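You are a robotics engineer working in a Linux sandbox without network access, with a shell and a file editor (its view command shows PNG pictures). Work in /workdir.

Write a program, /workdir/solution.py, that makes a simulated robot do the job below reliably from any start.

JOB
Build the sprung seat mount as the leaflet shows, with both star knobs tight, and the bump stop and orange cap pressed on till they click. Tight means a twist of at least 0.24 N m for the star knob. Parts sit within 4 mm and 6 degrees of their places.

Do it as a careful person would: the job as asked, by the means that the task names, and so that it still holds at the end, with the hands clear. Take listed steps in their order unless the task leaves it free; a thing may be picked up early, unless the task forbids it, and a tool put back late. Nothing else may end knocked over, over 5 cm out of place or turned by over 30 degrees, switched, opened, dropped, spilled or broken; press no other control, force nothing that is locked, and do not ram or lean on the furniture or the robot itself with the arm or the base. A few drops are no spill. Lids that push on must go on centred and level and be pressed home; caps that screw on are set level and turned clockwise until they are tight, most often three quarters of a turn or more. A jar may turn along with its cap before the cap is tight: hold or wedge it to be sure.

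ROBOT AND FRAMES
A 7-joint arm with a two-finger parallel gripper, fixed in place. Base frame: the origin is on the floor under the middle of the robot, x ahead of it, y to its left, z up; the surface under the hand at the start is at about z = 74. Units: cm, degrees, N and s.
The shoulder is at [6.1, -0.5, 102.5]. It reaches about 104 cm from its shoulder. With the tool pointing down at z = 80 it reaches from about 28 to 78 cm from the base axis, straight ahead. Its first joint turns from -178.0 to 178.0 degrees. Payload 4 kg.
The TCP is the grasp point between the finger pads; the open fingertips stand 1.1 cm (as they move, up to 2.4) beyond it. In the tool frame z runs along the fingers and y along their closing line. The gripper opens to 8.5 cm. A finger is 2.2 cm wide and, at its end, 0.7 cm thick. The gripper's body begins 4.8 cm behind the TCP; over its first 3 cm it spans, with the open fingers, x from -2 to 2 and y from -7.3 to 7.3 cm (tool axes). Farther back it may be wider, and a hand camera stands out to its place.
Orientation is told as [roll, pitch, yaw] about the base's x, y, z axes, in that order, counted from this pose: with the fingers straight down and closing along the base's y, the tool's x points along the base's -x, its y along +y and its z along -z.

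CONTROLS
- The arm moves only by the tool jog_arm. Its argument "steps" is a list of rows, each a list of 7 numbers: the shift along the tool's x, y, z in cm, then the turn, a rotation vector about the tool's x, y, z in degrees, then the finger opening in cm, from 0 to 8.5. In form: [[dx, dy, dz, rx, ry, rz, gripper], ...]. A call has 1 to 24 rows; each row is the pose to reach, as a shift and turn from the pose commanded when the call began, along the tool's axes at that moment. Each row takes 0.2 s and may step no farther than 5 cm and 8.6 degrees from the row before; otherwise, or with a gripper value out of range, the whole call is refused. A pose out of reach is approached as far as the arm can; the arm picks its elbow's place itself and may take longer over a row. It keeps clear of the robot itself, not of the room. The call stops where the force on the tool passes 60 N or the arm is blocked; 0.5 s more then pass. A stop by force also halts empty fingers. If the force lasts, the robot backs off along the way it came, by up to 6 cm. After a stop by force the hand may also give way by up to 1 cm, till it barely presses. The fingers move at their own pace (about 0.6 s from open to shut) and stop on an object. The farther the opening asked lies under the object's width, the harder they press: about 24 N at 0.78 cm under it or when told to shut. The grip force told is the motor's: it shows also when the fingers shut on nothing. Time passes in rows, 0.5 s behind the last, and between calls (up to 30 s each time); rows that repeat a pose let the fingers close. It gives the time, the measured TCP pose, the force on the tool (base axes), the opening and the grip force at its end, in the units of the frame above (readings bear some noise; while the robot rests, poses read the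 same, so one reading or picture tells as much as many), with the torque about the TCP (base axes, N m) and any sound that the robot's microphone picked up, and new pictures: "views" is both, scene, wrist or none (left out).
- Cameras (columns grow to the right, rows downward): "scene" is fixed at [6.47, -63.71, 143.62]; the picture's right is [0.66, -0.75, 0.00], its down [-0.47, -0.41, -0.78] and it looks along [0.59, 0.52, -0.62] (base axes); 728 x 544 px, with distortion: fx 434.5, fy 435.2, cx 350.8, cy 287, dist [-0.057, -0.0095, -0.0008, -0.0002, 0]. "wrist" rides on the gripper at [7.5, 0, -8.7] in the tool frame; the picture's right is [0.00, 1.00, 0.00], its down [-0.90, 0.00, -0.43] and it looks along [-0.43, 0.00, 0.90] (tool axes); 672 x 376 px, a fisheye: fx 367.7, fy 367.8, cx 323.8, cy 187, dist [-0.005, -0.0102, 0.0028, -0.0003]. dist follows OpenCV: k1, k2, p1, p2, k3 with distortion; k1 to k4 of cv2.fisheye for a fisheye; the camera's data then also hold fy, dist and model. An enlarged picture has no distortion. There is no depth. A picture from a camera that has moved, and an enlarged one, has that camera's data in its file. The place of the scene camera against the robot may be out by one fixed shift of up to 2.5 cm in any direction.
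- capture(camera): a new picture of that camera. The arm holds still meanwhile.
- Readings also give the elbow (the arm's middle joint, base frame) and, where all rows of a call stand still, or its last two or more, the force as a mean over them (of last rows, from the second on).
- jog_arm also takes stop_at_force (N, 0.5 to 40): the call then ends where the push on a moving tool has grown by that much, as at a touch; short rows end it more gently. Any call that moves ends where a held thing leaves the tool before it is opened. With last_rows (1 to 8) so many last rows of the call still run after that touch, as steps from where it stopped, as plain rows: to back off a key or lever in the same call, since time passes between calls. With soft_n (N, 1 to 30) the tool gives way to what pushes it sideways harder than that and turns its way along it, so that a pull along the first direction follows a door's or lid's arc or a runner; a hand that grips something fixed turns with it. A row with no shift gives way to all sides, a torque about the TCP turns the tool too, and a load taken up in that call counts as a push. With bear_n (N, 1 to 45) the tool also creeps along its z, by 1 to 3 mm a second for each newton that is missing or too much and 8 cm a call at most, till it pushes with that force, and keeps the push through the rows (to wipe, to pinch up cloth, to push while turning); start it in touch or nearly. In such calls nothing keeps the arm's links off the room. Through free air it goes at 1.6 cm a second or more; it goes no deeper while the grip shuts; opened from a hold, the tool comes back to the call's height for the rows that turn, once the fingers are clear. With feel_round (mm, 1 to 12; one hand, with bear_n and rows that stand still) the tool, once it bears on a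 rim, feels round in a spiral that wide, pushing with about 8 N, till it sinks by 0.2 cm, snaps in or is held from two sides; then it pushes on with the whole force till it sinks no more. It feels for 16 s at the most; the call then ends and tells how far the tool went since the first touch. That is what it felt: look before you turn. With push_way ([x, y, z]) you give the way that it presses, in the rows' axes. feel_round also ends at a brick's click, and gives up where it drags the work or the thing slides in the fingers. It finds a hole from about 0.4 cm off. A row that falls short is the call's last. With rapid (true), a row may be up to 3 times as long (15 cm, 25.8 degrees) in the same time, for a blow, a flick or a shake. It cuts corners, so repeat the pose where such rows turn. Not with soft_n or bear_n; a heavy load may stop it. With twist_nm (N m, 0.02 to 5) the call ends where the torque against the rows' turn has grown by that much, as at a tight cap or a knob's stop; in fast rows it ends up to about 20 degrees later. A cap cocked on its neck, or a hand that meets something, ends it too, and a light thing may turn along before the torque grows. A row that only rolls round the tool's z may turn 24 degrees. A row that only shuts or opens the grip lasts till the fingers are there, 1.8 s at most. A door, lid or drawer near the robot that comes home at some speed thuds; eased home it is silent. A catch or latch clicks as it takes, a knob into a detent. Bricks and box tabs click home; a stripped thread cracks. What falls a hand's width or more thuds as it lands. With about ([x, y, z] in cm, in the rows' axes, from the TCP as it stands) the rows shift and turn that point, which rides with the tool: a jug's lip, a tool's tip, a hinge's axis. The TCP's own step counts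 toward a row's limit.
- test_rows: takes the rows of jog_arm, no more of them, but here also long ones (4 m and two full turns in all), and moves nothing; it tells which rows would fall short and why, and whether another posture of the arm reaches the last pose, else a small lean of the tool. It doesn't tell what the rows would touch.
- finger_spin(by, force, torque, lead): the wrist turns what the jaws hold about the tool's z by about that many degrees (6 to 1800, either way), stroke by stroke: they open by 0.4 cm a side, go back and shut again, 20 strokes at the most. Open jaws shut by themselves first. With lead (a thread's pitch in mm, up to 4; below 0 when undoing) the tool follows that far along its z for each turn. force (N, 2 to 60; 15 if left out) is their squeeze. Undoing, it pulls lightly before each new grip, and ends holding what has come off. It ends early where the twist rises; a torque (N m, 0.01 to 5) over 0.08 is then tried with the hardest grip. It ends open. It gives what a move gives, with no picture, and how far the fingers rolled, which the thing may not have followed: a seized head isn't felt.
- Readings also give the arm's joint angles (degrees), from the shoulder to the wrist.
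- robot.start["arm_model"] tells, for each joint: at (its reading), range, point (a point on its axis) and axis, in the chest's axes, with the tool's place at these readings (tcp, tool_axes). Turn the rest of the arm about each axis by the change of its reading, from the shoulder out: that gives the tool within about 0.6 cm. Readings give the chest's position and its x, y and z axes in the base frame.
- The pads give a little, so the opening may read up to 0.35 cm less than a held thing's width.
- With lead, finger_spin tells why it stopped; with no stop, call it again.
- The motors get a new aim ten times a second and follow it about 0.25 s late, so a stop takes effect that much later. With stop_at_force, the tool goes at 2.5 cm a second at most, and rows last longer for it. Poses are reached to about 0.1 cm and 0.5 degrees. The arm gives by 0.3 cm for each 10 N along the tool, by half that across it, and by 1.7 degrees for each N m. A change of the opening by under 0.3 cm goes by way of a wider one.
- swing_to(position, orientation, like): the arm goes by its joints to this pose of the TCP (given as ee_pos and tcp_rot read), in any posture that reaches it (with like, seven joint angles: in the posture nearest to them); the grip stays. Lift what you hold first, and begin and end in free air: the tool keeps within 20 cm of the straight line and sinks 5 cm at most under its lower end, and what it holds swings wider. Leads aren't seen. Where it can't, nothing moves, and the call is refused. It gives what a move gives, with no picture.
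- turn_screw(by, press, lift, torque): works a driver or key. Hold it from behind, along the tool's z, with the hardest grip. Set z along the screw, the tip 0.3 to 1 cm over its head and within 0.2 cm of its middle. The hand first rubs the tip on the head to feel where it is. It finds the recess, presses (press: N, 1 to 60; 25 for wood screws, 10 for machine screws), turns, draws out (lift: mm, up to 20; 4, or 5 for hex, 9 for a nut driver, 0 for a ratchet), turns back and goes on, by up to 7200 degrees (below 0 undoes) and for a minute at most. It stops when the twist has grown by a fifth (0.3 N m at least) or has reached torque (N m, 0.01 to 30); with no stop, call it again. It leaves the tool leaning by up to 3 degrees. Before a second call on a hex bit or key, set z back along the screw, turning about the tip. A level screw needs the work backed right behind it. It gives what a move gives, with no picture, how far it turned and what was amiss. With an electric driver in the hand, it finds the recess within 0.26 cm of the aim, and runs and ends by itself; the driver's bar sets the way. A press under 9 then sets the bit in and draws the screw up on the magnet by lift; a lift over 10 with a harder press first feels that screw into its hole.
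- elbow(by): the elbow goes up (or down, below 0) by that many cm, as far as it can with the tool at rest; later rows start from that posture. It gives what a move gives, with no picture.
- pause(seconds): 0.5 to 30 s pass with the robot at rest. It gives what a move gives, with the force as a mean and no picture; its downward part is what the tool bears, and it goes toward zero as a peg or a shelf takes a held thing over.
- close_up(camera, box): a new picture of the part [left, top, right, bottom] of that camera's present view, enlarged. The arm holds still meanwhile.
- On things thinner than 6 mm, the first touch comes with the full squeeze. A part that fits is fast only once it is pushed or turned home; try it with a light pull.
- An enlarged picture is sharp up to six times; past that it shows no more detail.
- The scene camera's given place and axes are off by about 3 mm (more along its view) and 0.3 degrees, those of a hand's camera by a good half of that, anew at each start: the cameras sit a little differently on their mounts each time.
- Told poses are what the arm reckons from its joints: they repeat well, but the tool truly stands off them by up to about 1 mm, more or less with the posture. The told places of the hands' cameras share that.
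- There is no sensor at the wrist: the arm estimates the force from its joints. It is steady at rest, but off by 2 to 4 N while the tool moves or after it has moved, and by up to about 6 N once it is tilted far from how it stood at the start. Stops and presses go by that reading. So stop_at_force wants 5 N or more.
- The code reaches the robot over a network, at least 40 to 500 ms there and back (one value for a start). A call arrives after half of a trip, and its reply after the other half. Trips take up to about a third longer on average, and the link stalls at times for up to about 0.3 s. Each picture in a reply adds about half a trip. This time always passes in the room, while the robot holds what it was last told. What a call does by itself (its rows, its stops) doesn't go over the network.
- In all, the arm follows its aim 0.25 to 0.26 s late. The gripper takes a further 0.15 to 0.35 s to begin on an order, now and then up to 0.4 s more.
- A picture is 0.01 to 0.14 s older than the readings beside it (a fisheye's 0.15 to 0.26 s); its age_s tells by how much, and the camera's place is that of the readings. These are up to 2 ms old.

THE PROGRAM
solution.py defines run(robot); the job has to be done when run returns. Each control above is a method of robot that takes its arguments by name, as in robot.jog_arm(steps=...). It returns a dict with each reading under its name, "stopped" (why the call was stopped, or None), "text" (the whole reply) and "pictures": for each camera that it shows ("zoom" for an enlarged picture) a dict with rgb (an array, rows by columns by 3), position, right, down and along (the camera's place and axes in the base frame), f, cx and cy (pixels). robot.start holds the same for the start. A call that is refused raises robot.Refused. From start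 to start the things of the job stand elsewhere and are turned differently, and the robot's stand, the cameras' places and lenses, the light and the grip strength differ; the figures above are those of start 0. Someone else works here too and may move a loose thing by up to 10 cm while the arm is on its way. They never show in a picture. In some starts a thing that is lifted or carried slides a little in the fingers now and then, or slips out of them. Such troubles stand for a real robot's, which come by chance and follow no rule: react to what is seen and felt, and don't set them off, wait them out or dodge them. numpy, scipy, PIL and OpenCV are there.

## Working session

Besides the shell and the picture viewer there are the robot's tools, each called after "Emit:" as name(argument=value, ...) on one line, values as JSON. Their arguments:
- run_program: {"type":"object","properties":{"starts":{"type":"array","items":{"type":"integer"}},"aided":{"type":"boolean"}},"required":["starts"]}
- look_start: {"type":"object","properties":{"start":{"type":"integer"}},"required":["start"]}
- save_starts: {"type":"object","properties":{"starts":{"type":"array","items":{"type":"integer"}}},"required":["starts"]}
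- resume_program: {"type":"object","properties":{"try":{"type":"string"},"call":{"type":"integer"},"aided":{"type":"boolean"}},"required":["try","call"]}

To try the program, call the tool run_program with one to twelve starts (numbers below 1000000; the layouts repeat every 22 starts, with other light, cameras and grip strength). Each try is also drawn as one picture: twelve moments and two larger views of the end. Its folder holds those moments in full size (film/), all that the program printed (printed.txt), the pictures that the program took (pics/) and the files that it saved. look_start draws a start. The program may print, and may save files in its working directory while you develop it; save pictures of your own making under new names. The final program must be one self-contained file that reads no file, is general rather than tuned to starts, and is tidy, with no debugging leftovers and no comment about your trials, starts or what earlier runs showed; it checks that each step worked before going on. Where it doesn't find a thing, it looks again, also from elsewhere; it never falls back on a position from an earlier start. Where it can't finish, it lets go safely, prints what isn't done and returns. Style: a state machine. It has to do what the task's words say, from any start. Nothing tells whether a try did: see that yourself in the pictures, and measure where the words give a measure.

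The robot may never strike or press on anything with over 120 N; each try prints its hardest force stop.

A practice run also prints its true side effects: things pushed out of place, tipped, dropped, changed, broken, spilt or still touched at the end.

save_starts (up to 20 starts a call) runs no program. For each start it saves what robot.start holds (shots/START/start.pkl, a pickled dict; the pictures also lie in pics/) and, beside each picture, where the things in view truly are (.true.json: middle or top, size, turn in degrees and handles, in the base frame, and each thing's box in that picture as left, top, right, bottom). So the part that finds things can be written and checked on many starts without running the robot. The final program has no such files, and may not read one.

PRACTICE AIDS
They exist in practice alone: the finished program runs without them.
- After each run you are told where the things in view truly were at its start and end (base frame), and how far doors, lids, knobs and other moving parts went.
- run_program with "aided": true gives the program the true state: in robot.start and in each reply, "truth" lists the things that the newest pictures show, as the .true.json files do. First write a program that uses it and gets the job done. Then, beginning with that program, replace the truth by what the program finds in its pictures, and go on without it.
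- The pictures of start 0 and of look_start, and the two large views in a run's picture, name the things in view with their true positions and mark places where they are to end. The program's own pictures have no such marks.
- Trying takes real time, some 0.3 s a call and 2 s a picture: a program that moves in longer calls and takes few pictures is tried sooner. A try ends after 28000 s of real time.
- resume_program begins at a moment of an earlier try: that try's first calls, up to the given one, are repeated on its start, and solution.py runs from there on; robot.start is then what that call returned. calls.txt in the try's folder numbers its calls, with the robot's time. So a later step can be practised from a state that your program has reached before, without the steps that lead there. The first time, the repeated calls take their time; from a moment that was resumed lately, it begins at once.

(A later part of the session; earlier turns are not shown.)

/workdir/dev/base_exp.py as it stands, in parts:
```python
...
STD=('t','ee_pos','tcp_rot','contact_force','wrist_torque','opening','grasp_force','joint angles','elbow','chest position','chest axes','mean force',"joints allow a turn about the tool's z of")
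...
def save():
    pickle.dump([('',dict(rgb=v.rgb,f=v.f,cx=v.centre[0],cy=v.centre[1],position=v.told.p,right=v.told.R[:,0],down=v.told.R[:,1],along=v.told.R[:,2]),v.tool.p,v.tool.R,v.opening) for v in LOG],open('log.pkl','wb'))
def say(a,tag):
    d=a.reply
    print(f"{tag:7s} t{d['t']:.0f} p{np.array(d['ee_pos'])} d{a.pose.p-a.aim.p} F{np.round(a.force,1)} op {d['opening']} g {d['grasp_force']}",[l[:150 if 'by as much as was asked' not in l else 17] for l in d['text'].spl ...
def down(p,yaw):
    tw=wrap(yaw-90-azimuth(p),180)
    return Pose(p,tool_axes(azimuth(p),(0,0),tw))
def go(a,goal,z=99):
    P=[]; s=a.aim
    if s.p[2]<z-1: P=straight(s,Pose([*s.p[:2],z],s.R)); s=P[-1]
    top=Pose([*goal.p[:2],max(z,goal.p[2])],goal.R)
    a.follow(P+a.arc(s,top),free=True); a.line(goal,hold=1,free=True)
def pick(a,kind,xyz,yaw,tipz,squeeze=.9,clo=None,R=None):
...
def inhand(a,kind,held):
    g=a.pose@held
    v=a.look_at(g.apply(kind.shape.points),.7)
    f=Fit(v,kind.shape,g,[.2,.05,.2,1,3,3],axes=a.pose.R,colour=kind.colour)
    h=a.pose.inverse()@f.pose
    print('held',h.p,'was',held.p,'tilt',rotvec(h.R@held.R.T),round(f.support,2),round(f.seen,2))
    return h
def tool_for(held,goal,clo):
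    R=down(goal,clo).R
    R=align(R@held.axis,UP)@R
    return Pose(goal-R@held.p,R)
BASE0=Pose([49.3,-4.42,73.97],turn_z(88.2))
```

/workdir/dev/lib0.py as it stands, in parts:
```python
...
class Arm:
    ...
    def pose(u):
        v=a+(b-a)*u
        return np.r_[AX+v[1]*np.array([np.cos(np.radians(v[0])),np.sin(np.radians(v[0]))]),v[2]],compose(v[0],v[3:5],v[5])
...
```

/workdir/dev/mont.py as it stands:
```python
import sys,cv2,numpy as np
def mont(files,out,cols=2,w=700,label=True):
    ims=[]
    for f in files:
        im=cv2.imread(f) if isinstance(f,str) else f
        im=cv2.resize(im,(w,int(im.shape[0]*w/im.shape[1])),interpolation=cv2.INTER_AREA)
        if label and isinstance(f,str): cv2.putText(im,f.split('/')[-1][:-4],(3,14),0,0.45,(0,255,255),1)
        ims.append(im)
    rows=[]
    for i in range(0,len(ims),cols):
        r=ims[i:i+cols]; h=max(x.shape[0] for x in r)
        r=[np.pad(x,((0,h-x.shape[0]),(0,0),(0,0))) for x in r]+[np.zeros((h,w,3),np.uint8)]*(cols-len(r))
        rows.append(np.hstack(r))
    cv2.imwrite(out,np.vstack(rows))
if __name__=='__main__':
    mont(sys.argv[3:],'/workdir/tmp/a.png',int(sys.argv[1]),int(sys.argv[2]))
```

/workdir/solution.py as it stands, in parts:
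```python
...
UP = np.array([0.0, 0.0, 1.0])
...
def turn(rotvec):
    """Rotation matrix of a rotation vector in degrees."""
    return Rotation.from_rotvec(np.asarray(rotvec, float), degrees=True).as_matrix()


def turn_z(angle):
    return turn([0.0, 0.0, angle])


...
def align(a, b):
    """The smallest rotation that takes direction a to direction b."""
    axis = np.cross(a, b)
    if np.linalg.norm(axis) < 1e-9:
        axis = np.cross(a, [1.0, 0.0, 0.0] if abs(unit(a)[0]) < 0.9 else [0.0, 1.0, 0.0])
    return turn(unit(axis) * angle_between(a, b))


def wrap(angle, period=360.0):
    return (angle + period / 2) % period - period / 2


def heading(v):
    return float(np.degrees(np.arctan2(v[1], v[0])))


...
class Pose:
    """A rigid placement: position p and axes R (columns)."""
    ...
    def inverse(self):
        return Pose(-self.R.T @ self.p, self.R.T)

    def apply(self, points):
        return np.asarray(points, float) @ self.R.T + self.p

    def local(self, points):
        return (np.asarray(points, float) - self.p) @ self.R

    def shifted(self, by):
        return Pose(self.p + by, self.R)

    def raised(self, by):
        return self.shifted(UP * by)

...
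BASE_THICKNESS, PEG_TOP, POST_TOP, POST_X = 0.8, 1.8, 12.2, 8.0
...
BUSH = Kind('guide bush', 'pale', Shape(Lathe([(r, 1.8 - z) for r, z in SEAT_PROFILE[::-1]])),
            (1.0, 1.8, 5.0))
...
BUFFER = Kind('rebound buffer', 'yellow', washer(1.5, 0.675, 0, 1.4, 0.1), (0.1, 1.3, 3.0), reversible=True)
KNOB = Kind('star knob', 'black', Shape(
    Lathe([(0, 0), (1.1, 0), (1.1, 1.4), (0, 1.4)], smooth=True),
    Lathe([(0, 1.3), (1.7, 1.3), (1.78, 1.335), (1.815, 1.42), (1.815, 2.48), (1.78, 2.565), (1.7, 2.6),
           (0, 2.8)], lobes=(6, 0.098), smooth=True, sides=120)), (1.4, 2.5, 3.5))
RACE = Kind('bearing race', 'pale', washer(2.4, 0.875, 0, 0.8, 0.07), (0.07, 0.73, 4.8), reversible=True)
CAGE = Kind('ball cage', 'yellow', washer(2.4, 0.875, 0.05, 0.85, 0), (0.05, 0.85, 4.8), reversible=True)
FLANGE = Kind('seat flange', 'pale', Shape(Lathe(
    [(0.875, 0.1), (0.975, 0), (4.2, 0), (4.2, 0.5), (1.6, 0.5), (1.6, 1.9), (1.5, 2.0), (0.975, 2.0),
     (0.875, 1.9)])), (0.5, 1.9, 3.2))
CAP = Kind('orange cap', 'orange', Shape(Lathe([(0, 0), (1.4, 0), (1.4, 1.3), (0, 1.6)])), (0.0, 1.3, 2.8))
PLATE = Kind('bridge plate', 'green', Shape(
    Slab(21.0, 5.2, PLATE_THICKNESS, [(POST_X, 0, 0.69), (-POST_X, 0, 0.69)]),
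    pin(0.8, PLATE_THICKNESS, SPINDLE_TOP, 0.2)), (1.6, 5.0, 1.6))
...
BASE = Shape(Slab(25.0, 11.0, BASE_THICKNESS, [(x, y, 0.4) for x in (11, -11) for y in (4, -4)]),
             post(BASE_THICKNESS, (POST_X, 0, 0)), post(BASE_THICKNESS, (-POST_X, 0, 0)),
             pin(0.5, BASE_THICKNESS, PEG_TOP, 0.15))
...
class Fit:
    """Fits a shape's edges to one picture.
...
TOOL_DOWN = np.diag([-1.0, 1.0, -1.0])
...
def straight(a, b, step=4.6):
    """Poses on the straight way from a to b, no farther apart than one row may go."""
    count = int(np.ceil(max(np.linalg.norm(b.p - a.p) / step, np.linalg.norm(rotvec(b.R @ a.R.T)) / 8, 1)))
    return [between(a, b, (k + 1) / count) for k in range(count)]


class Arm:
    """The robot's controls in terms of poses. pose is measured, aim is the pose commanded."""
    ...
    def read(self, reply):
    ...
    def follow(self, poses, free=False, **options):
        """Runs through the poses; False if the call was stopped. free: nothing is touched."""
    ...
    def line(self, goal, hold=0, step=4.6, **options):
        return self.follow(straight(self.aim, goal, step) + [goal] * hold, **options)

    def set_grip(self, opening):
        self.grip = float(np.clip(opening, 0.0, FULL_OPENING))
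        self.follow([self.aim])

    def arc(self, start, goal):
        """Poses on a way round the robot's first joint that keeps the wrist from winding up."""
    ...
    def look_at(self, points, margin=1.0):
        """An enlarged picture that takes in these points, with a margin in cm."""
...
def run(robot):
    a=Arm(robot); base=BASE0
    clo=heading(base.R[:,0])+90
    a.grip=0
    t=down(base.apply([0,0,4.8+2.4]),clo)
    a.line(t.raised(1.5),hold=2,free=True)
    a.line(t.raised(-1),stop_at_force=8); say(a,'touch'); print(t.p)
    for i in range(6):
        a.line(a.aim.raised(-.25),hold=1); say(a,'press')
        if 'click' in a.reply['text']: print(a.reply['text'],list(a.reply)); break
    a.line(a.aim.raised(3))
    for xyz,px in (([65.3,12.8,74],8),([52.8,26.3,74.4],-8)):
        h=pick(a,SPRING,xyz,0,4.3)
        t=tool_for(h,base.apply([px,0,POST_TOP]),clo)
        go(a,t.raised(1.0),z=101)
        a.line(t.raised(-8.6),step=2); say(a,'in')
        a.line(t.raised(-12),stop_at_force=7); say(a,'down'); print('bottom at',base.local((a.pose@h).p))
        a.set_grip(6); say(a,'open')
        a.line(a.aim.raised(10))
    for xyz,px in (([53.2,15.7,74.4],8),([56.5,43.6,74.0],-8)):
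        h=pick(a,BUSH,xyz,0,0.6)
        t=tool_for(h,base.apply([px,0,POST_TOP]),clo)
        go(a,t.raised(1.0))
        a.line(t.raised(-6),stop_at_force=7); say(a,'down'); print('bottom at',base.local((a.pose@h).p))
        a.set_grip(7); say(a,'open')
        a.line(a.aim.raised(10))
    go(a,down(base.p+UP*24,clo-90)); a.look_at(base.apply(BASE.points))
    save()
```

View /workdir/runs/009_start0/film.png

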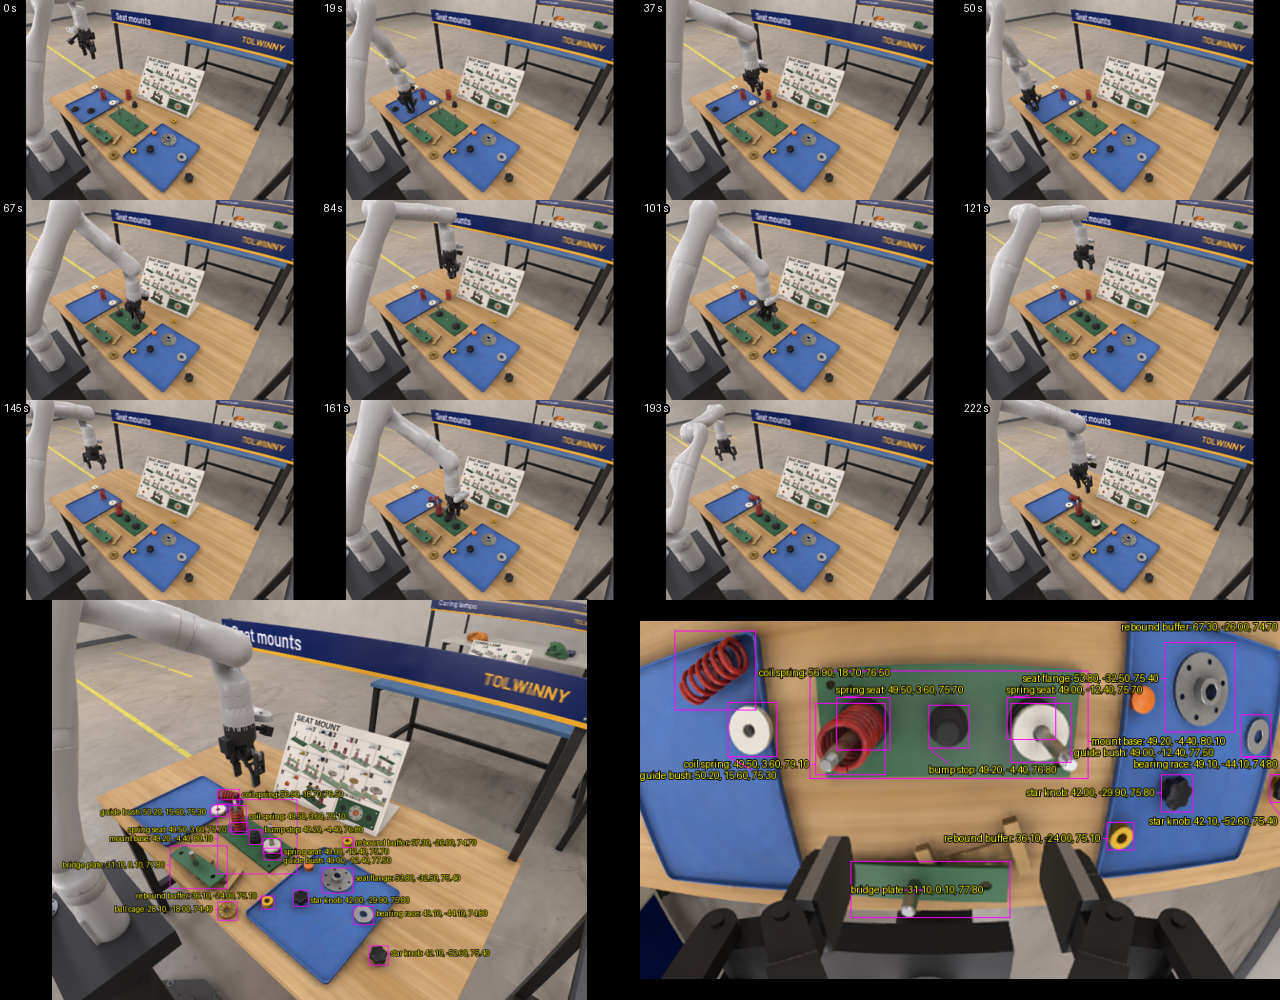

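```bash
cd /workdir && cat > dev/exp3.py <<'EOF'
def run(robot):
    a=Arm(robot); base=BASE0; a.grip=3.3
    clo=heading(base.R[:,0])+90
    t=down(base.apply([-8,0,POST_TOP+6.6]),clo)
    s=a.aim
    P=straight(s,Pose([*s.p[:2],101],s.R)); s=P[-1]
    ok=a.follow(P+a.arc(s,Pose([*t.p[:2],101],t.R)),free=True)
    print(ok,a.reply['text'])
    a.follow([a.aim]); print(a.reply['text'])
EOF
cat src/*.py dev/base_exp.py dev/exp3.py > solution.py
```

```text
(no output)
```

Emit:
resume_program(try="009_start0", call=93)

```text
start 0: the program ran to its end; ended at 158 s after 2 calls; force stops 0; side effects: sm spring1 is still touched; picture: runs/010_start0/film.png
truly, at the start (base frame, cm): mount base middle [49.2, -4.4, 80.1], turned 88.0 degrees; spring seat middle [39.1, 20.9, 75.3], turned -47.0 degrees; coil spring middle [65.3, 12.8, 77.5], turned 106.0 degrees; guide bush middle [53.2, 15.7, 75.3], turned -72.0 degrees; rebound buffer middle [36.1, -24.0, 75.1], turned 29.0 degrees; spring seat middle [32.9, 30.7, 75.3], turned 76.0 degrees; coil spring middle [52.8, 26.2, 77.9], turned 88.0 degrees; guide bush middle [56.5, 43.6, 74.9], turned -40.0 degrees; rebound buffer middle [67.3, -26.0, 74.7], turned 176.0 degrees; bridge plate middle [31.1, 0.1, 77.8], turned 91.0 degrees; bearing race middle [49.1, -44.1, 74.8], turned -155.0 degrees; ball cage middle [28.1, -18.0, 74.4], turned -173.0 degrees; seat flange middle [53.8, -32.5, 75.4], turned 170.0 degrees; star knob middle [42.0, -29.9, 75.8], turned -133.0 degrees; star knob middle [42.1, -52.6, 75.4], turned 138.0 degrees; bump stop middle [62.2, 3.2, 76.0], turned 147.0 degrees
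truly, at the end (base frame, cm): mount base middle [49.2, -4.4, 80.1], turned 88.0 degrees; spring seat middle [49.5, 3.6, 75.7], turned -75.0 degrees; coil spring middle [49.6, 3.6, 79.1], turned -178.0 degrees; guide bush middle [53.2, 15.7, 75.3], turned -72.0 degrees; rebound buffer middle [36.1, -24.0, 75.1], turned 29.0 degrees; spring seat middle [49.0, -12.4, 75.7], turned 25.0 degrees; coil spring middle [49.2, -12.2, 98.0], turned -33.0 degrees; guide bush middle [56.5, 43.6, 74.9], turned -40.0 degrees; rebound buffer middle [67.3, -26.0, 74.7], turned 176.0 degrees; bridge plate middle [31.1, 0.1, 77.8], turned 91.0 degrees; bearing race middle [49.1, -44.1, 74.8], turned -155.0 degrees; ball cage middle [28.1, -18.0, 74.4], turned -173.0 degrees; seat flange middle [53.8, -32.5, 75.4], turned 170.0 degrees; star knob middle [42.0, -29.9, 75.8], turned -133.0 degrees; star knob middle [42.1, -52.6, 75.4], turned 138.0 degrees; bump stop middle [49.2, -4.4, 76.8], turned 40.0 degrees
True t: 157.3
ee_pos: [49.07, -12.47, 101.01]
tcp_rot: [0.0, -0.1, 88.5]
contact_force: [-0.4, 0.4, -1.1]
wrist_torque: [-0.1, 0.03, -0.07]
opening: 4.21
grasp_force: 19.3
joint angles: [4.6, 22.1, 30.3, 88.2, -11.6, 72.9, -64.2]
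elbow: [22.11, 0.68, 141.29]
joints allow a turn about the tool's z of: [160.0, -260.0]
chest position: [-0.01, -0.01, 102.45]
chest axes: [[1.0, 0.0, 0.0], [0.0, 1.0, 0.0], [0.0, 0.0, 1.0]]
t: 158.2
ee_pos: [49.1, -12.48, 100.98]
tcp_rot: [0.2, 0.0, 88.5]
contact_force: [-0.5, -1.0, -1.7]
mean force: [-0.5, -0.91, -1.53]
wrist_torque: [0.08, -0.05, -0.11]
opening: 4.21
grasp_force: 20.0
joint angles: [4.6, 22.3, 30.3, 88.0, -11.5, 73.1, -64.2]
elbow: [22.19, 0.68, 141.3]
joints allow a turn about the tool's z of: [160.0, -260.0]
chest position: [-0.01, -0.01, 102.45]
chest axes: [[1.0, 0.0, 0.0], [0.0, 1.0, 0.0], [0.0, 0.0, 1.0]]
```

```bash
cd /workdir && python - <<'EOF'
import re
s=open('dev/base_exp.py').read()
s=s.replace("""BASE0=""","""_read=Arm.read
def _rd(self,reply):
    _read(self,reply)
    if reply['stopped'] and 'by as much as was asked' not in reply['stopped']: print('STOP',reply['stopped'])
    if 'heard' in reply: print('HEARD',reply['heard'],reply['t'])
Arm.read=_rd
BASE0=""")
open('dev/base_exp.py','w').write(s)
EOF
cat > dev/exp4.py <<'EOF'
def put(a,h,base,px,top,clo,depth,op,z=99):
    t=tool_for(h,base.apply([px,0,top]),clo)
    go(a,t.raised(1.0),z=z)
    a.line(t.raised(-depth),stop_at_force=7); say(a,'down'); print('bottom at',base.local((a.pose@h).p))
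    if op: a.set_grip(op); a.line(a.aim.raised(10))
def run(robot):
    a=Arm(robot); base=BASE0; a.grip=3.3
    clo=heading(base.R[:,0])+90
    put(a,Pose([0,0,6.6],TOOL_DOWN),base,-8,POST_TOP,clo,12,6,101)
    for xyz,px in (([53.2,15.7,74.4],8),([56.5,43.6,74.0],-8)):
        h=pick(a,BUSH,xyz,0,0.6)
        put(a,h,base,px,POST_TOP,clo,6,7)
    guess=Pose([31.1,0.1,75.1],turn_z(91))
    a.grip=8.5; go(a,down(guess.p+UP*20,91))
    v=a.look_at(guess.apply(PLATE.shape.points),2)
    best=None
    for tilt in (-6,6):
        g=Pose(guess.p,guess.R@turn([0,tilt,0]))
        f=Fit(v,PLATE.shape,g,[.4,.4,.4,3,3,3],search=1,colour='green')
        print(f.pose.p,f.pose.tilt,f.support)
        if best is None or f.evidence>best.evidence: best=f
    P=best.pose
    g=down(P.apply([0,0,1.2+2.35]),91); g=Pose(g.p,align(UP,P.axis)@g.R)
    a.grip=4; a.line(g.shifted(P.axis*5),hold=1,free=True); a.line(g,stop_at_force=10); a.set_grip(0); say(a,'shut')
    held=a.pose.inverse()@P
    a.line(down(g.p+UP*10,91),hold=1); h=inhand(a,PLATE,held)
    R=down(base.p,88).R; yaw=wrap(heading(base.R[:,0])-heading((R@h.R)[:,0]),180)
    R=turn_z(yaw)@align(R@h.axis,UP)@R
    t=Pose(base.apply([0,0,POST_TOP])-R@h.p,R)
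    go(a,t.raised(1.5).shifted(-R[:,0]*4.5)); a.look_at(np.vstack([base.apply([[8,0,12],[-8,0,12]]),(a.pose@h).apply(PLATE.shape.points)]))
    a.line(t.raised(1),hold=1,free=True)
    a.line(t.raised(-5),stop_at_force=8); say(a,'down'); print('bottom at',base.local((a.pose@h).p))
    a.set_grip(4); a.line(a.aim.raised(10))
    for xyz,px in (([36.1,-24.0,74.4],8),([67.3,-26.0,74.0],-8)):
        h=pick(a,BUFFER,xyz,0,0.35)
        put(a,h,base,px,POST_TOP,clo,4,5)
    go(a,down(base.p+UP*26,clo-90)); a.look_at(base.apply(BASE.points))
    h=pick(a,KNOB,[42.0,-29.9,74.4],-133,1.0,clo=-133+30)
    put(a,h,base,8,POST_TOP,clo,2,0)
    a.look_at((a.pose@h).apply(KNOB.shape.points),2)
    save()
EOF
cat src/*.py dev/base_exp.py dev/exp4.py > solution.py; tail -1 runs/010_start0/calls.txt
```

```text
95 158.2 s jog_arm
```

Emit:
resume_program(try="010_start0", call=95)

```text
start 0: the program ran to its end; ended at 311 s after 87 calls; force stops 0; side effects: sm knob0 is still touched; picture: runs/011_start0/film.png
truly, at the start (base frame, cm): mount base middle [49.2, -4.4, 80.1], turned 88.0 degrees; spring seat middle [39.1, 20.9, 75.3], turned -47.0 degrees; coil spring middle [65.3, 12.8, 77.5], turned 106.0 degrees; guide bush middle [53.2, 15.7, 75.3], turned -72.0 degrees; rebound buffer middle [36.1, -24.0, 75.1], turned 29.0 degrees; spring seat middle [32.9, 30.7, 75.3], turned 76.0 degrees; coil spring middle [52.8, 26.2, 77.9], turned 88.0 degrees; guide bush middle [56.5, 43.6, 74.9], turned -40.0 degrees; rebound buffer middle [67.3, -26.0, 74.7], turned 176.0 degrees; bridge plate middle [31.1, 0.1, 77.8], turned 91.0 degrees; bearing race middle [49.1, -44.1, 74.8], turned -155.0 degrees; ball cage middle [28.1, -18.0, 74.4], turned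 -173.0 degrees; seat flange middle [53.8, -32.5, 75.4], turned 170.0 degrees; star knob middle [42.0, -29.9, 75.8], turned -133.0 degrees; star knob middle [42.1, -52.6, 75.4], turned 138.0 degrees; bump stop middle [62.2, 3.2, 76.0], turned 147.0 degrees
truly, at the end (base frame, cm): mount base middle [49.3, -4.4, 80.1], turned 88.0 degrees; spring seat middle [49.6, 3.6, 75.7], turned -75.0 degrees; coil spring middle [49.7, 3.5, 79.1], turned -178.0 degrees; guide bush middle [49.6, 3.5, 82.5], turned 0.0 degrees; rebound buffer middle [49.6, 3.6, 84.7], turned 159.0 degrees; spring seat middle [49.1, -12.4, 75.7], turned 26.0 degrees; coil spring middle [49.2, -12.3, 79.1], turned -34.0 degrees; guide bush middle [49.1, -12.4, 82.5], turned -170.0 degrees; rebound buffer middle [49.0, -12.4, 84.7], turned 104.0 degrees; bridge plate middle [49.3, -4.4, 86.0], turned 88.0 degrees; bearing race middle [49.1, -44.3, 74.8], turned -155.0 degrees; ball cage middle [28.1, -18.0, 74.4], turned -173.0 degrees; seat flange middle [53.8, -32.7, 75.4], turned 170.0 degrees; star knob middle [49.5, 3.6, 87.5], turned -23.0 degrees; star knob middle [42.1, -52.6, 75.4], turned 138.0 degrees; bump stop middle [49.3, -4.4, 76.8], turned 39.0 degrees
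down    t166 p[ 49.12 -12.48  82.07] d[ 0.07 -0.06 -0.  ] F[-1.  -1.5  1.8] op 4.21 g 19.4 ['stopped in row 3:']
bottom at [-8.05 -0.1   1.5 ]
fit guide bush [53.33 15.75 74.33] 1.0
shut    t180 p[53.52 15.72 77.4 ] d[ 0.19 -0.03  0.41] F[ 0.3 -1.4  5.7] op 4.99 g 23.6 
held [-0.07 -0.05  3.11] was [-0.2  -0.11  3.07] tilt [ 0.07 -0.1  -0.16] 0.92 0.99
down    t190 p[49.46  3.68 84.6 ] d[-0.11  0.06 -0.  ] F[-2.2  1.6  1.9] op 4.99 g 24.1 ['stopped in row 2:']
bottom at [8.06 0.12 7.52]
fit guide bush [56.68 43.69 73.89] 0.94
shut    t204 p[56.65 43.75 76.55] d[-0.03  0.06 -0.  ] F[-0.6  1.   2. ] op 4.91 g 23.9 
held [-0.08 -0.04  2.67] was [-0.02  0.05  2.66] tilt [ 0.39 -0.17 -0.02] 0.92 0.99
down    t215 p[ 48.99 -12.63  84.18] d[-0.04 -0.13 -0.  ] F[-2.7 -1.8  3.5] op 4.88 g 22.5 ['stopped in row 2:']
bottom at [-8.13  0.05  7.54]
[31.26  0.73 75.22] 6.229164965825711 0.3252433240413666
[31.33 -0.2  75.02] 6.573821778535192 0.8140210509300232
shut    t229 p[31.17  0.16 78.56] d[-0.01 -0.02  0.01] F[-0.2 -0.4  0.8] op 1.6 g 23.5 
held [-0.06 -0.07  3.48] was [ 0.03 -0.03  3.56] tilt [ 0.05 -0.18 -0.18] 0.89 0.83
down    t239 p[49.37 -4.44 86.74] d[ 0.01  0.03 -0.  ] F[-1.2 -0.1 -4. ] op 1.6 g 23.1 ['stopped in row 2:']
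bottom at [ 0.03 -0.01  9.29]
fit rebound buffer [ 36.19 -24.16  74.37] 0.92
shut    t252 p[ 36.36 -24.19  77.71] d[ 0.17 -0.02  0.26] F[-0.6  1.2  6.8] op 2.96 g 23.5 
held [-0.1   0.02  3.41] was [-0.16  0.09  3.34] tilt [-0.67 -0.2   0.38] 0.9 0.99
down    t262 p[49.54  3.68 87.9 ] d[-0.03  0.03 -0.  ] F[-1.6  1.9  0.4] op 2.96 g 23.7 ['stopped in row 2:']
bottom at [ 8.02  0.06 10.52]
fit rebound buffer [ 67.48 -26.23  73.95] 0.94
shut    t276 p[ 67.51 -26.27  76.67] d[ 0.03 -0.04  0.05] F[-0.8 -0.4  1.3] op 2.92 g 23.7 
held [-0.13 -0.02  2.71] was [-0.06 -0.01  2.72] tilt [0.31 0.22 1.17] 0.92 0.96
down    t284 p[ 49.05 -12.59  88.64] d[ 0.   -0.02 -0.  ] F[-0.8 -0.1  0.7] op 2.92 g 23.5 ['stopped in row 1:']
bottom at [-8.04 -0.01 11.96]
fit star knob [ 42.04 -30.23  74.36] 0.7
shut    t302 p[ 42.02 -30.27  77.64] d[-0.02 -0.04  0.01] F[-2.   0.4  0.9] op 3.86 g 23.8 
held [-0.03  0.01  3.32] was [ 0.01 -0.04  3.28] tilt [-0.32 -0.14  0.02] 0.99 1.0
down    t311 p[49.54  3.73 89.27] d[-0.01  0.12 -0.  ] F[-1.8  1.9  2.4] op 3.82 g 23.8 ['stopped in row 1:']
bottom at [ 8.14  0.03 11.98]
```

```bash
cd /workdir && ls runs/011_start0/pics/*zoom.png | wc -l; python dev/mont.py 3 450 $(ls runs/011_start0/pics/*zoom.png | sed -n '1p;7p;8p;12p;14p;15p'); tail -1 runs/011_start0/calls.txt
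```

```text
15
182 310.9 s close_up
```

View /workdir/tmp/a.png

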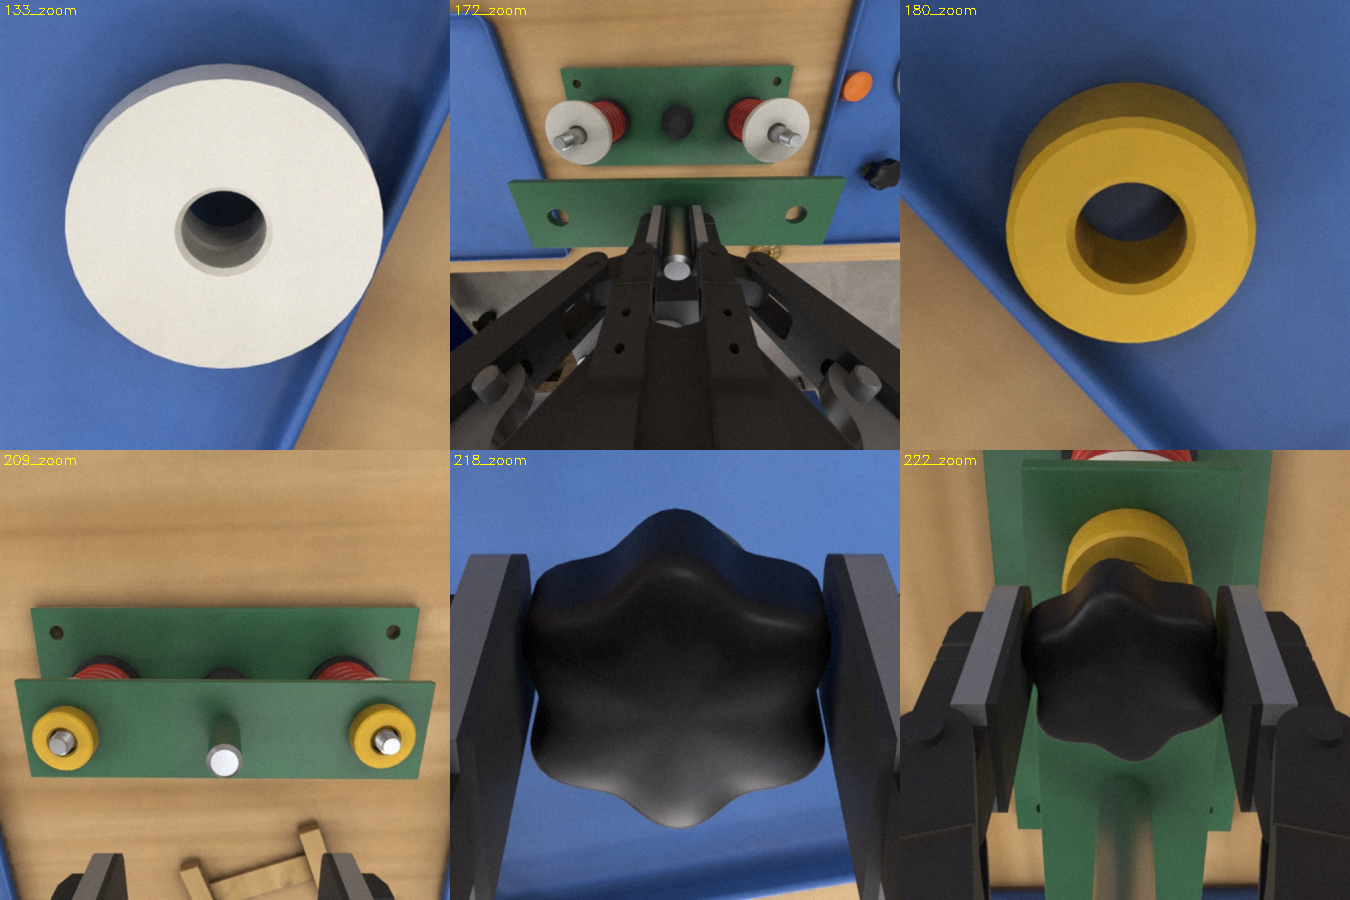

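```bash
cd /workdir && cat > dev/exp5.py <<'EOF'
def put(a,h,base,px,top,clo,depth,op,z=99,f=10):
    t=tool_for(h,base.apply([px,0,top]),clo)
    go(a,t.raised(1.0),z=z)
    a.line(t.raised(-depth),stop_at_force=f); say(a,'down'); print('bottom at',base.local((a.pose@h).p))
    if op: a.set_grip(op); a.line(a.aim.raised(10))
def spin(a,**k):
    a.read(a.robot.finger_spin(**k)); a.aim=a.pose; a.grip=min(a.opening,8.5); say(a,'spin'); print(a.reply['tcp_rot'],a.joints[6],a.reply['wrist_torque'],{k:v for k,v in a.reply.items() if k not in STD+('text','pictures')})
def run(robot):
    a=Arm(robot); base=BASE0; a.grip=2.6
    spin(a,by=720,lead=1.5,torque=0.32)
    a.look_at(base.apply([[8,0,10],[8,0,15]]),2)
    for i in range(3):
        spin(a,by=1440,lead=1.5,torque=0.32)
        a.look_at(base.apply([[8,0,10],[8,0,15]]),2)
        if 'tight' in a.reply['text'] or 'twist' in a.reply['text']: break
    save()
EOF
cat src/*.py dev/base_exp.py dev/exp5.py > solution.py
```

```text
(no output)
```

Emit:
resume_program(try="011_start0", call=182)

```text
start 0: the program ran to its end; ended at 453 s after 6 calls; force stops 0; side effects: none; picture: runs/012_start0/film.png
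truly, at the start (base frame, cm): mount base middle [49.2, -4.4, 80.1], turned 88.0 degrees; spring seat middle [39.1, 20.9, 75.3], turned -47.0 degrees; coil spring middle [65.3, 12.8, 77.5], turned 106.0 degrees; guide bush middle [53.2, 15.7, 75.3], turned -72.0 degrees; rebound buffer middle [36.1, -24.0, 75.1], turned 29.0 degrees; spring seat middle [32.9, 30.7, 75.3], turned 76.0 degrees; coil spring middle [52.8, 26.2, 77.9], turned 88.0 degrees; guide bush middle [56.5, 43.6, 74.9], turned -40.0 degrees; rebound buffer middle [67.3, -26.0, 74.7], turned 176.0 degrees; bridge plate middle [31.1, 0.1, 77.8], turned 91.0 degrees; bearing race middle [49.1, -44.1, 74.8], turned -155.0 degrees; ball cage middle [28.1, -18.0, 74.4], turned -173.0 degrees; seat flange middle [53.8, -32.5, 75.4], turned 170.0 degrees; star knob middle [42.0, -29.9, 75.8], turned -133.0 degrees; star knob middle [42.1, -52.6, 75.4], turned 138.0 degrees; bump stop middle [62.2, 3.2, 76.0], turned 147.0 degrees
truly, at the end (base frame, cm): mount base middle [49.3, -4.4, 80.1], turned 88.0 degrees; spring seat middle [49.6, 3.6, 75.7], turned -75.0 degrees; coil spring middle [49.6, 3.6, 79.1], turned -178.0 degrees; guide bush middle [49.5, 3.6, 82.5], turned 0.0 degrees; rebound buffer middle [49.5, 3.6, 84.7], turned 156.0 degrees; spring seat middle [49.1, -12.4, 75.7], turned 26.0 degrees; coil spring middle [49.2, -12.3, 79.1], turned -34.0 degrees; guide bush middle [49.1, -12.3, 82.5], turned -173.0 degrees; rebound buffer middle [49.1, -12.4, 84.7], turned 96.0 degrees; bridge plate middle [49.3, -4.4, 86.0], turned 88.0 degrees; bearing race middle [49.1, -44.1, 74.8], turned -155.0 degrees; ball cage middle [28.1, -18.0, 74.4], turned -173.0 degrees; seat flange middle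 [53.8, -32.5, 75.4], turned 170.0 degrees; star knob middle [49.5, 3.6, 86.8], turned 18.0 degrees; star knob middle [42.1, -52.6, 75.4], turned 138.0 degrees; bump stop middle [49.3, -4.4, 76.8], turned 39.0 degrees
spin    t361 p[49.47  3.52 88.96] d[0. 0. 0.] F[-0.7  0.8  0.3] op 5.77 g 0.1 ['fingers rolled: 720.0', 'strokes: 5']
[0.5, -0.5, 88.0] -78.4 [-0.16, -0.14, -0.03] {'stopped': None, 'fingers rolled': 720.0, 'strokes': 5}
spin    t425 p[49.51  3.5  88.78] d[0. 0. 0.] F[-1.7  0.5 -0.1] op 5.77 g 0.0 ['fingers rolled: 840.0', 'strokes: 6']
[0.1, 0.4, -32.2] -175.6 [-0.01, -0.29, -0.18] {'stopped': None, 'fingers rolled': 840.0, 'strokes': 6}
STOP the twist at the wrist rose to the torque asked for
spin    t453 p[49.48  3.52 88.83] d[0. 0. 0.] F[-0.6  1.3  0.9] op 5.81 g 0.0 ['fingers rolled: 150.0', 'strokes: 3', 'stopped: the twist at the wrist rose to the torque asked for']
[0.1, 0.0, 8.1] -143.0 [-0.19, -0.13, 0.13] {'stopped': 'the twist at the wrist rose to the torque asked for', 'fingers rolled': 150.0, 'strokes': 3}
```

```bash
cd /workdir && cat > dev/exp6.py <<'EOF'
def spin(a,**k):
    a.read(a.robot.finger_spin(**k)); a.aim=a.pose; a.grip=min(a.opening,8.5); say(a,'spin'); print(k,a.joints[6],a.reply['wrist_torque'])
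def tr(a):
    r=a.robot.capture(camera='wrist')
    print([ {k:v for k,v in t.items() if k not in('size','box','tilt','name','foot_top_z')} for t in r['truth'] if t['name'] in('star knob','mount base') and t['centre'][2]>78])
def run(robot):
    a=Arm(robot); base=BASE0
    tr(a)
    a.set_grip(0); a.follow([a.aim]*2); say(a,'shut'); print(a.reply['wrist_torque'])
    for i in range(8):
        a.follow([Pose(a.aim.p,a.aim.R@turn_z(1.5))]*3); print(i,a.reply['tcp_rot'],a.reply['wrist_torque'],a.opening)
    tr(a)
    a.set_grip(5.8)
    for T in (.45,.7,1.0,1.6):
        spin(a,by=60,lead=1.5,torque=T); tr(a)
EOF
cat src/*.py dev/base_exp.py dev/exp6.py > solution.py; tail -1 runs/012_start0/calls.txt
```

```text
188 453.2 s close_up
```

Emit:
resume_program(try="012_start0", call=188, aided=true)

```text
start 0: the program ran to its end; ended at 543 s after 21 calls; force stops 0; side effects: none; picture: runs/013_start0/film.png
truly, at the start (base frame, cm): mount base middle [49.2, -4.4, 80.1], turned 88.0 degrees; spring seat middle [39.1, 20.9, 75.3], turned -47.0 degrees; coil spring middle [65.3, 12.8, 77.5], turned 106.0 degrees; guide bush middle [53.2, 15.7, 75.3], turned -72.0 degrees; rebound buffer middle [36.1, -24.0, 75.1], turned 29.0 degrees; spring seat middle [32.9, 30.7, 75.3], turned 76.0 degrees; coil spring middle [52.8, 26.2, 77.9], turned 88.0 degrees; guide bush middle [56.5, 43.6, 74.9], turned -40.0 degrees; rebound buffer middle [67.3, -26.0, 74.7], turned 176.0 degrees; bridge plate middle [31.1, 0.1, 77.8], turned 91.0 degrees; bearing race middle [49.1, -44.1, 74.8], turned -155.0 degrees; ball cage middle [28.1, -18.0, 74.4], turned -173.0 degrees; seat flange middle [53.8, -32.5, 75.4], turned 170.0 degrees; star knob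 middle [42.0, -29.9, 75.8], turned -133.0 degrees; star knob middle [42.1, -52.6, 75.4], turned 138.0 degrees; bump stop middle [62.2, 3.2, 76.0], turned 147.0 degrees
truly, at the end (base frame, cm): mount base middle [49.3, -4.4, 80.1], turned 88.0 degrees; spring seat middle [49.5, 3.6, 75.7], turned -75.0 degrees; coil spring middle [49.6, 3.6, 79.1], turned -178.0 degrees; rebound buffer middle [49.4, 3.6, 84.6], turned 156.0 degrees; spring seat middle [49.1, -12.4, 75.7], turned 26.0 degrees; coil spring middle [49.2, -12.3, 79.1], turned -34.0 degrees; guide bush middle [49.1, -12.3, 82.5], turned -173.0 degrees; rebound buffer middle [49.1, -12.4, 84.7], turned 96.0 degrees; bridge plate middle [49.2, -4.4, 86.0], turned 89.0 degrees; bearing race middle [49.1, -44.1, 74.8], turned -155.0 degrees; ball cage middle [28.1, -18.0, 74.4], turned -173.0 degrees; seat flange middle [53.8, -32.5, 75.4], turned 170.0 degrees; star knob middle [49.5, 3.6, 86.7], turned -72.0 degrees; star knob middle [42.1, -52.6, 75.4], turned 138.0 degrees; bump stop middle [49.3, -4.4, 76.8], turned 39.0 degrees; pivot cap middle [52.0, -23.8, 75.2], turned 18.0 degrees
[{'centre': [49.3, -4.4, 80.1], 'yaw': 88.0}, {'centre': [49.5, 3.6, 86.8], 'yaw': 18.0}]
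shut    t457 p[49.46  3.51 88.83] d[0.   0.   0.01] F[-0.5  1.8  1. ] op 3.82 g 23.6 
[-0.45, -0.12, 0.05]
0 [0.1, 0.0, 6.7] [-0.45, 0.06, 0.26] 3.82
1 [0.1, 0.0, 5.3] [0.0, 0.23, 0.05] 3.82
2 [0.2, 0.0, 3.7] [-0.27, -0.16, 0.25] 3.82
3 [0.2, 0.0, 2.3] [0.11, -0.23, 0.07] 3.82
4 [0.2, -0.1, 0.8] [0.02, -0.04, 0.03] 3.82
5 [0.2, -0.1, -0.6] [-0.36, -0.27, 0.16] 3.78
6 [0.1, -0.1, -2.1] [-0.01, 0.16, -0.01] 3.78
7 [0.1, -0.1, -3.7] [-0.25, 0.02, -0.07] 3.78
[{'centre': [49.3, -4.4, 80.1], 'yaw': 88.0}, {'centre': [49.5, 3.6, 86.8], 'yaw': 8.0}]
STOP the twist at the wrist rose to the torque asked for
spin    t493 p[49.5   3.52 88.9 ] d[0. 0. 0.] F[-0.3  1.3  1.6] op 5.69 g 0.1 ['fingers rolled: 33.0', 'strokes: 3', 'stopped: the twist at the wrist rose to the torque asked for']
{'by': 60, 'lead': 1.5, 'torque': 0.45} -149.4 [-0.44, 0.04, -0.02]
[{'centre': [49.3, -4.4, 80.1], 'yaw': 88.0}, {'centre': [49.5, 3.6, 86.7], 'yaw': -32.0}]
STOP the twist at the wrist rose to the torque asked for
spin    t513 p[49.51  3.5  88.9 ] d[0. 0. 0.] F[-0.6  1.6  1.7] op 5.07 g 0.1 ['fingers rolled: 20.0', 'strokes: 2', 'stopped: the twist at the wrist rose to the torque asked for']
{'by': 60, 'lead': 1.5, 'torque': 0.7} -166.2 [-0.26, 0.07, -0.11]
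[{'centre': [49.3, -4.4, 80.1], 'yaw': 88.0}, {'centre': [49.5, 3.6, 86.7], 'yaw': -52.0}]
spin    t528 p[49.53  3.5  88.91] d[0. 0. 0.] F[-0.2  0.3  1.2] op 5.07 g 0.0 ['fingers rolled: 60.0', 'strokes: 1']
{'by': 60, 'lead': 1.5, 'torque': 1.0} -172.3 [-0.09, 0.1, -0.06]
[{'centre': [49.3, -4.4, 80.1], 'yaw': 88.0}, {'centre': [49.5, 3.6, 86.7], 'yaw': -72.0}]
spin    t543 p[49.55  3.51 88.92] d[0. 0. 0.] F[-0.8 -0.1  2.4] op 5.62 g 0.2 ['fingers rolled: 60.0', 'strokes: 1']
{'by': 60, 'lead': 1.5, 'torque': 1.6} -172.6 [-0.02, 0.0, -0.06]
[{'centre': [49.3, -4.4, 80.1], 'yaw': 88.0}, {'centre': [49.5, 3.6, 86.7], 'yaw': -72.0}]
```

```bash
cd /workdir && cat > dev/exp7.py <<'EOF'
def put(a,h,base,px,top,clo,depth,op,z=99,f=10):
    t=tool_for(h,base.apply([px,0,top]),clo)
    go(a,t.raised(1.0),z=z)
    a.line(t.raised(-depth),stop_at_force=f); say(a,'down'); print('bottom at',base.local((a.pose@h).p))
    if op: a.set_grip(op); a.line(a.aim.raised(10))
def spin(a,**k):
    a.read(a.robot.finger_spin(**k)); a.aim=a.pose; a.grip=min(a.opening,8.5); print(k,a.reply['t'],a.pose.p,a.reply['fingers rolled'],a.reply['strokes'],a.joints[6])
def run(robot):
    a=Arm(robot); base=BASE0;clo=heading(base.R[:,0])+90
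    a.line(a.aim.raised(8))
    h=pick(a,KNOB,[42.1,-52.6,74],138,1.0,clo=138-120)
    put(a,h,base,-8,POST_TOP,clo,2,0)
    for i in range(6):
        spin(a,by=1800,lead=1.5,torque=.6)
        if a.stopped: break
    spin(a,by=90,lead=1.5,torque=.6)
    a.line(a.aim.raised(8))
    h=pick(a,RACE,[49.1,-44.1,74.4],0,0.15)
    put(a,h,base,0,14.55,clo,6,6.5,z=101)
    h=pick(a,CAGE,[28.1,-18,74],0,0.15)
    put(a,h,base,0,14.55,clo,6,6.5,z=101)
    h=pick(a,FLANGE,[53.8,-32.5,74.4],0,0.7)
    put(a,h,base,0,14.55,clo,6,5,z=101)
    h=pick(a,CAP,[52,-23.8,74.4],0,0.3)
    put(a,h,base,0,14.55,clo,2,0,z=101,f=12)
    for i in range(5):
        a.line(a.aim.raised(-.25),hold=1); say(a,'press'); print(base.local((a.pose@h).p))
        if 'heard' in a.reply: break
    a.set_grip(5); a.line(a.aim.raised(12),hold=1); a.look_at(base.apply(BASE.points))
    save()
EOF
cat src/*.py dev/base_exp.py dev/exp7.py > solution.py; tail -1 runs/013_start0/calls.txt
```

```text
209 543.0 s capture
```

Emit:
resume_program(try="013_start0", call=209)

```text
start 0: the program ran to its end; ended at 689 s after 71 calls; force stops 0; side effects: none; picture: runs/014_start0/film.png
truly, at the start (base frame, cm): mount base middle [49.2, -4.4, 80.1], turned 88.0 degrees; spring seat middle [39.1, 20.9, 75.3], turned -47.0 degrees; coil spring middle [65.3, 12.8, 77.5], turned 106.0 degrees; guide bush middle [53.2, 15.7, 75.3], turned -72.0 degrees; rebound buffer middle [36.1, -24.0, 75.1], turned 29.0 degrees; spring seat middle [32.9, 30.7, 75.3], turned 76.0 degrees; coil spring middle [52.8, 26.2, 77.9], turned 88.0 degrees; guide bush middle [56.5, 43.6, 74.9], turned -40.0 degrees; rebound buffer middle [67.3, -26.0, 74.7], turned 176.0 degrees; bridge plate middle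 [31.1, 0.1, 77.8], turned 91.0 degrees; bearing race middle [49.1, -44.1, 74.8], turned -155.0 degrees; ball cage middle [28.1, -18.0, 74.4], turned -173.0 degrees; seat flange middle [53.8, -32.5, 75.4], turned 170.0 degrees; star knob middle [42.0, -29.9, 75.8], turned -133.0 degrees; star knob middle [42.1, -52.6, 75.4], turned 138.0 degrees; bump stop middle [62.2, 3.2, 76.0], turned 147.0 degrees
truly, at the end (base frame, cm): mount base middle [49.3, -4.4, 80.1], turned 88.0 degrees; spring seat middle [49.5, 3.6, 75.7], turned -75.0 degrees; coil spring middle [49.6, 3.6, 79.1], turned -178.0 degrees; rebound buffer middle [49.4, 3.6, 84.6], turned 156.0 degrees; spring seat middle [49.1, -12.4, 75.7], turned 26.0 degrees; coil spring middle [49.2, -12.3, 79.1], turned -34.0 degrees; guide bush middle [49.1, -12.3, 82.5], turned -173.0 degrees; rebound buffer middle [49.1, -12.4, 84.7], turned 96.0 degrees; bridge plate middle [49.2, -4.4, 86.0], turned 89.0 degrees; bearing race middle [49.9, -43.8, 74.8], turned -154.0 degrees; seat flange middle [49.3, -4.3, 85.9], turned 112.0 degrees; star knob middle [49.5, 3.6, 86.7], turned -72.0 degrees; star knob middle [59.5, -28.4, 76.1], turned 87.0 degrees; bump stop middle [49.3, -4.4, 76.8], turned 39.0 degrees; pivot cap middle [49.2, -4.4, 88.6], turned -46.0 degrees; plate rest middle [33.6, -7.0, 74.7], turned -72.0 degrees
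fit star knob [ 42.04 -52.87  73.91] 0.94
shut    t557 p[ 42.05 -52.88  77.15] d[ 0.01 -0.01 -0.03] F[-0.6 -0.   0.5] op 3.35 g 18.8 
held [-0.07 -0.03  3.33] was [-0.01  0.    3.24] tilt [ 0.07 -0.14 -0.24] 1.0 0.75
down    t566 p[ 49.04 -12.45  89.37] d[ 0.01  0.04 -0.  ] F[-1.7  0.7  0.8] op 3.35 g 18.8 ['stopped in row 1:']
bottom at [-7.95  0.01 12.07]
STOP the grip shut on nothing
HEARD thud 588.4
{'by': 1800, 'lead': 1.5, 'torque': 0.6} 588.4 [ 49.13 -12.4   89.1 ] 140.0 2 -18.2
STOP the jaws are shut, and hold nothing
{'by': 90, 'lead': 1.5, 'torque': 0.6} 590.6 [ 49.12 -12.41  89.1 ] 0.0 0 -18.2
fit bearing race [ 49.15 -44.32  74.34] 0.94
shut    t602 p[ 49.05 -44.88  77.54] d[-0.1  -0.56  0.95] F[-5.4 -0.8  9.9] op 4.06 g 2.9 
held [-0.45 -0.51  3.16] was [-0.37 -0.51  3.19] tilt [ 0.01 -0.88 -0.01] 0.06 0.9
down    t613 p[48.89 -4.88 86.24] d[ 0.06 -0.1  -0.  ] F[1.2 0.4 1.9] op 3.94 g 0.9 ['stopped in row 2:']
bottom at [-0.1  -0.09  9.1 ]
fit ball cage [ 28.12 -18.17  73.89] 0.91
shut    t626 p[ 28.13 -18.14  76.15] d[0.01 0.03 0.01] F[-0.9  0.5  1.4] op 4.64 g 23.4 
held [-0.04 -0.01  2.31] was [0.01 0.03 2.26] tilt [-0.09 -0.68 -0.13] 0.8 0.97
down    t636 p[49.22 -4.58 86.09] d[-0.06 -0.14  0.  ] F[-1.3 -0.2  2.8] op 4.64 g 23.1 ['stopped in row 2:']
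bottom at [-0.13  0.07  9.81]
fit seat flange [ 54.55 -32.09  74.32] 0.96
shut    t650 p[ 54.52 -32.12  77.3 ] d[-0.03 -0.03 -0.02] F[-0.7  1.2  1.6] op 3.2 g 20.0 
held [ 0.   -0.02  3.  ] was [ 0.   -0.04  2.98] tilt [ 0.04  0.03 -0.35] 0.93 0.96
down    t660 p[49.26 -4.55 87.75] d[-0.03 -0.13 -0.  ] F[-2.8 -0.7 -0.9] op 3.16 g 20.2 ['stopped in row 2:']
bottom at [-0.14  0.04 10.78]
fit orange cap [ 52.63 -23.43  74.35] 0.98
shut    t673 p[ 52.88 -23.48  77.7 ] d[ 0.25 -0.05  0.71] F[-1.6  2.2 10.9] op 2.77 g 23.5 
held [-0.02  0.05  3.36] was [-0.26  0.1   3.34] tilt [-1.39 -0.44 -0.27] 0.91 0.97
down    t682 p[49.3  -4.45 91.59] d[ 0.05 -0.05 -0.  ] F[-0.6  0.8  0.4] op 2.77 g 23.6 ['stopped in row 1:']
bottom at [-0.04 -0.06 14.26]
press   t683 p[49.3  -4.46 91.54] d[ 0.05 -0.06  0.2 ] F[-1.   0.7  3.5] op 2.77 g 23.9 
[-0.05 -0.06 14.21]
press   t684 p[49.27 -4.48 91.46] d[ 0.02 -0.08  0.37] F[-2.7  1.   8.3] op 2.77 g 23.9 
[-0.07 -0.02 14.13]
HEARD snap 685.3
press   t685 p[49.18 -4.56 90.95] d[-0.07 -0.16  0.11] F[-4.1 -0.9  5.9] op 2.77 g 23.6 ['heard: snap']
[-0.15  0.06 13.62]
```

```bash
cd /workdir && grep -n -B3 -A1 finger_spin runs/014_start0/calls.txt | tail -8; cat > dev/exp8.py <<'EOF'
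def pull(a):
    z=a.aim; a.follow([z,z]); f0=a.force[2]; p0=a.pose.p[2]
    a.follow([z.raised(.45)]*3); print('pull',round(a.force[2]-f0,1),round(a.pose.p[2]-p0,2)); a.follow([z]*2)
def roll(a,deg,**k):
    n=int(np.ceil(abs(deg)/20)); s=a.aim
    rows=[[0,0,0,0,0,deg*(i+1)/n,a.grip] for i in range(n)]
    a.read(a.robot.jog_arm(steps=rows,**k)); a.aim=Pose(s.p,s.R@turn_z(deg))
    if 'bear_n' in k: a.aim=Pose([*s.p[:2],a.pose.p[2]],a.aim.R)
    say(a,'roll'); print(a.joints[6],a.reply['tcp_rot'])
def run(robot):
    a=Arm(robot); a.grip=2.5
    say(a,'start'); print(a.joints)
    pull(a)
    for i in range(5):
        roll(a,30,bear_n=6); pull(a)
    a.look_at(a.pose.apply([[0,0,0],[0,0,5]]),2)
    save()
EOF
cat src/*.py dev/base_exp.py dev/exp8.py > solution.py
```

```text
209-209 543.0 s capture
--
219-219 562.9 s jog_arm
220-220 564.3 s jog_arm
221-221 566.0 s jog_arm
222:222 588.4 s finger_spin
223:223 590.6 s finger_spin
224-224 591.8 s jog_arm
```

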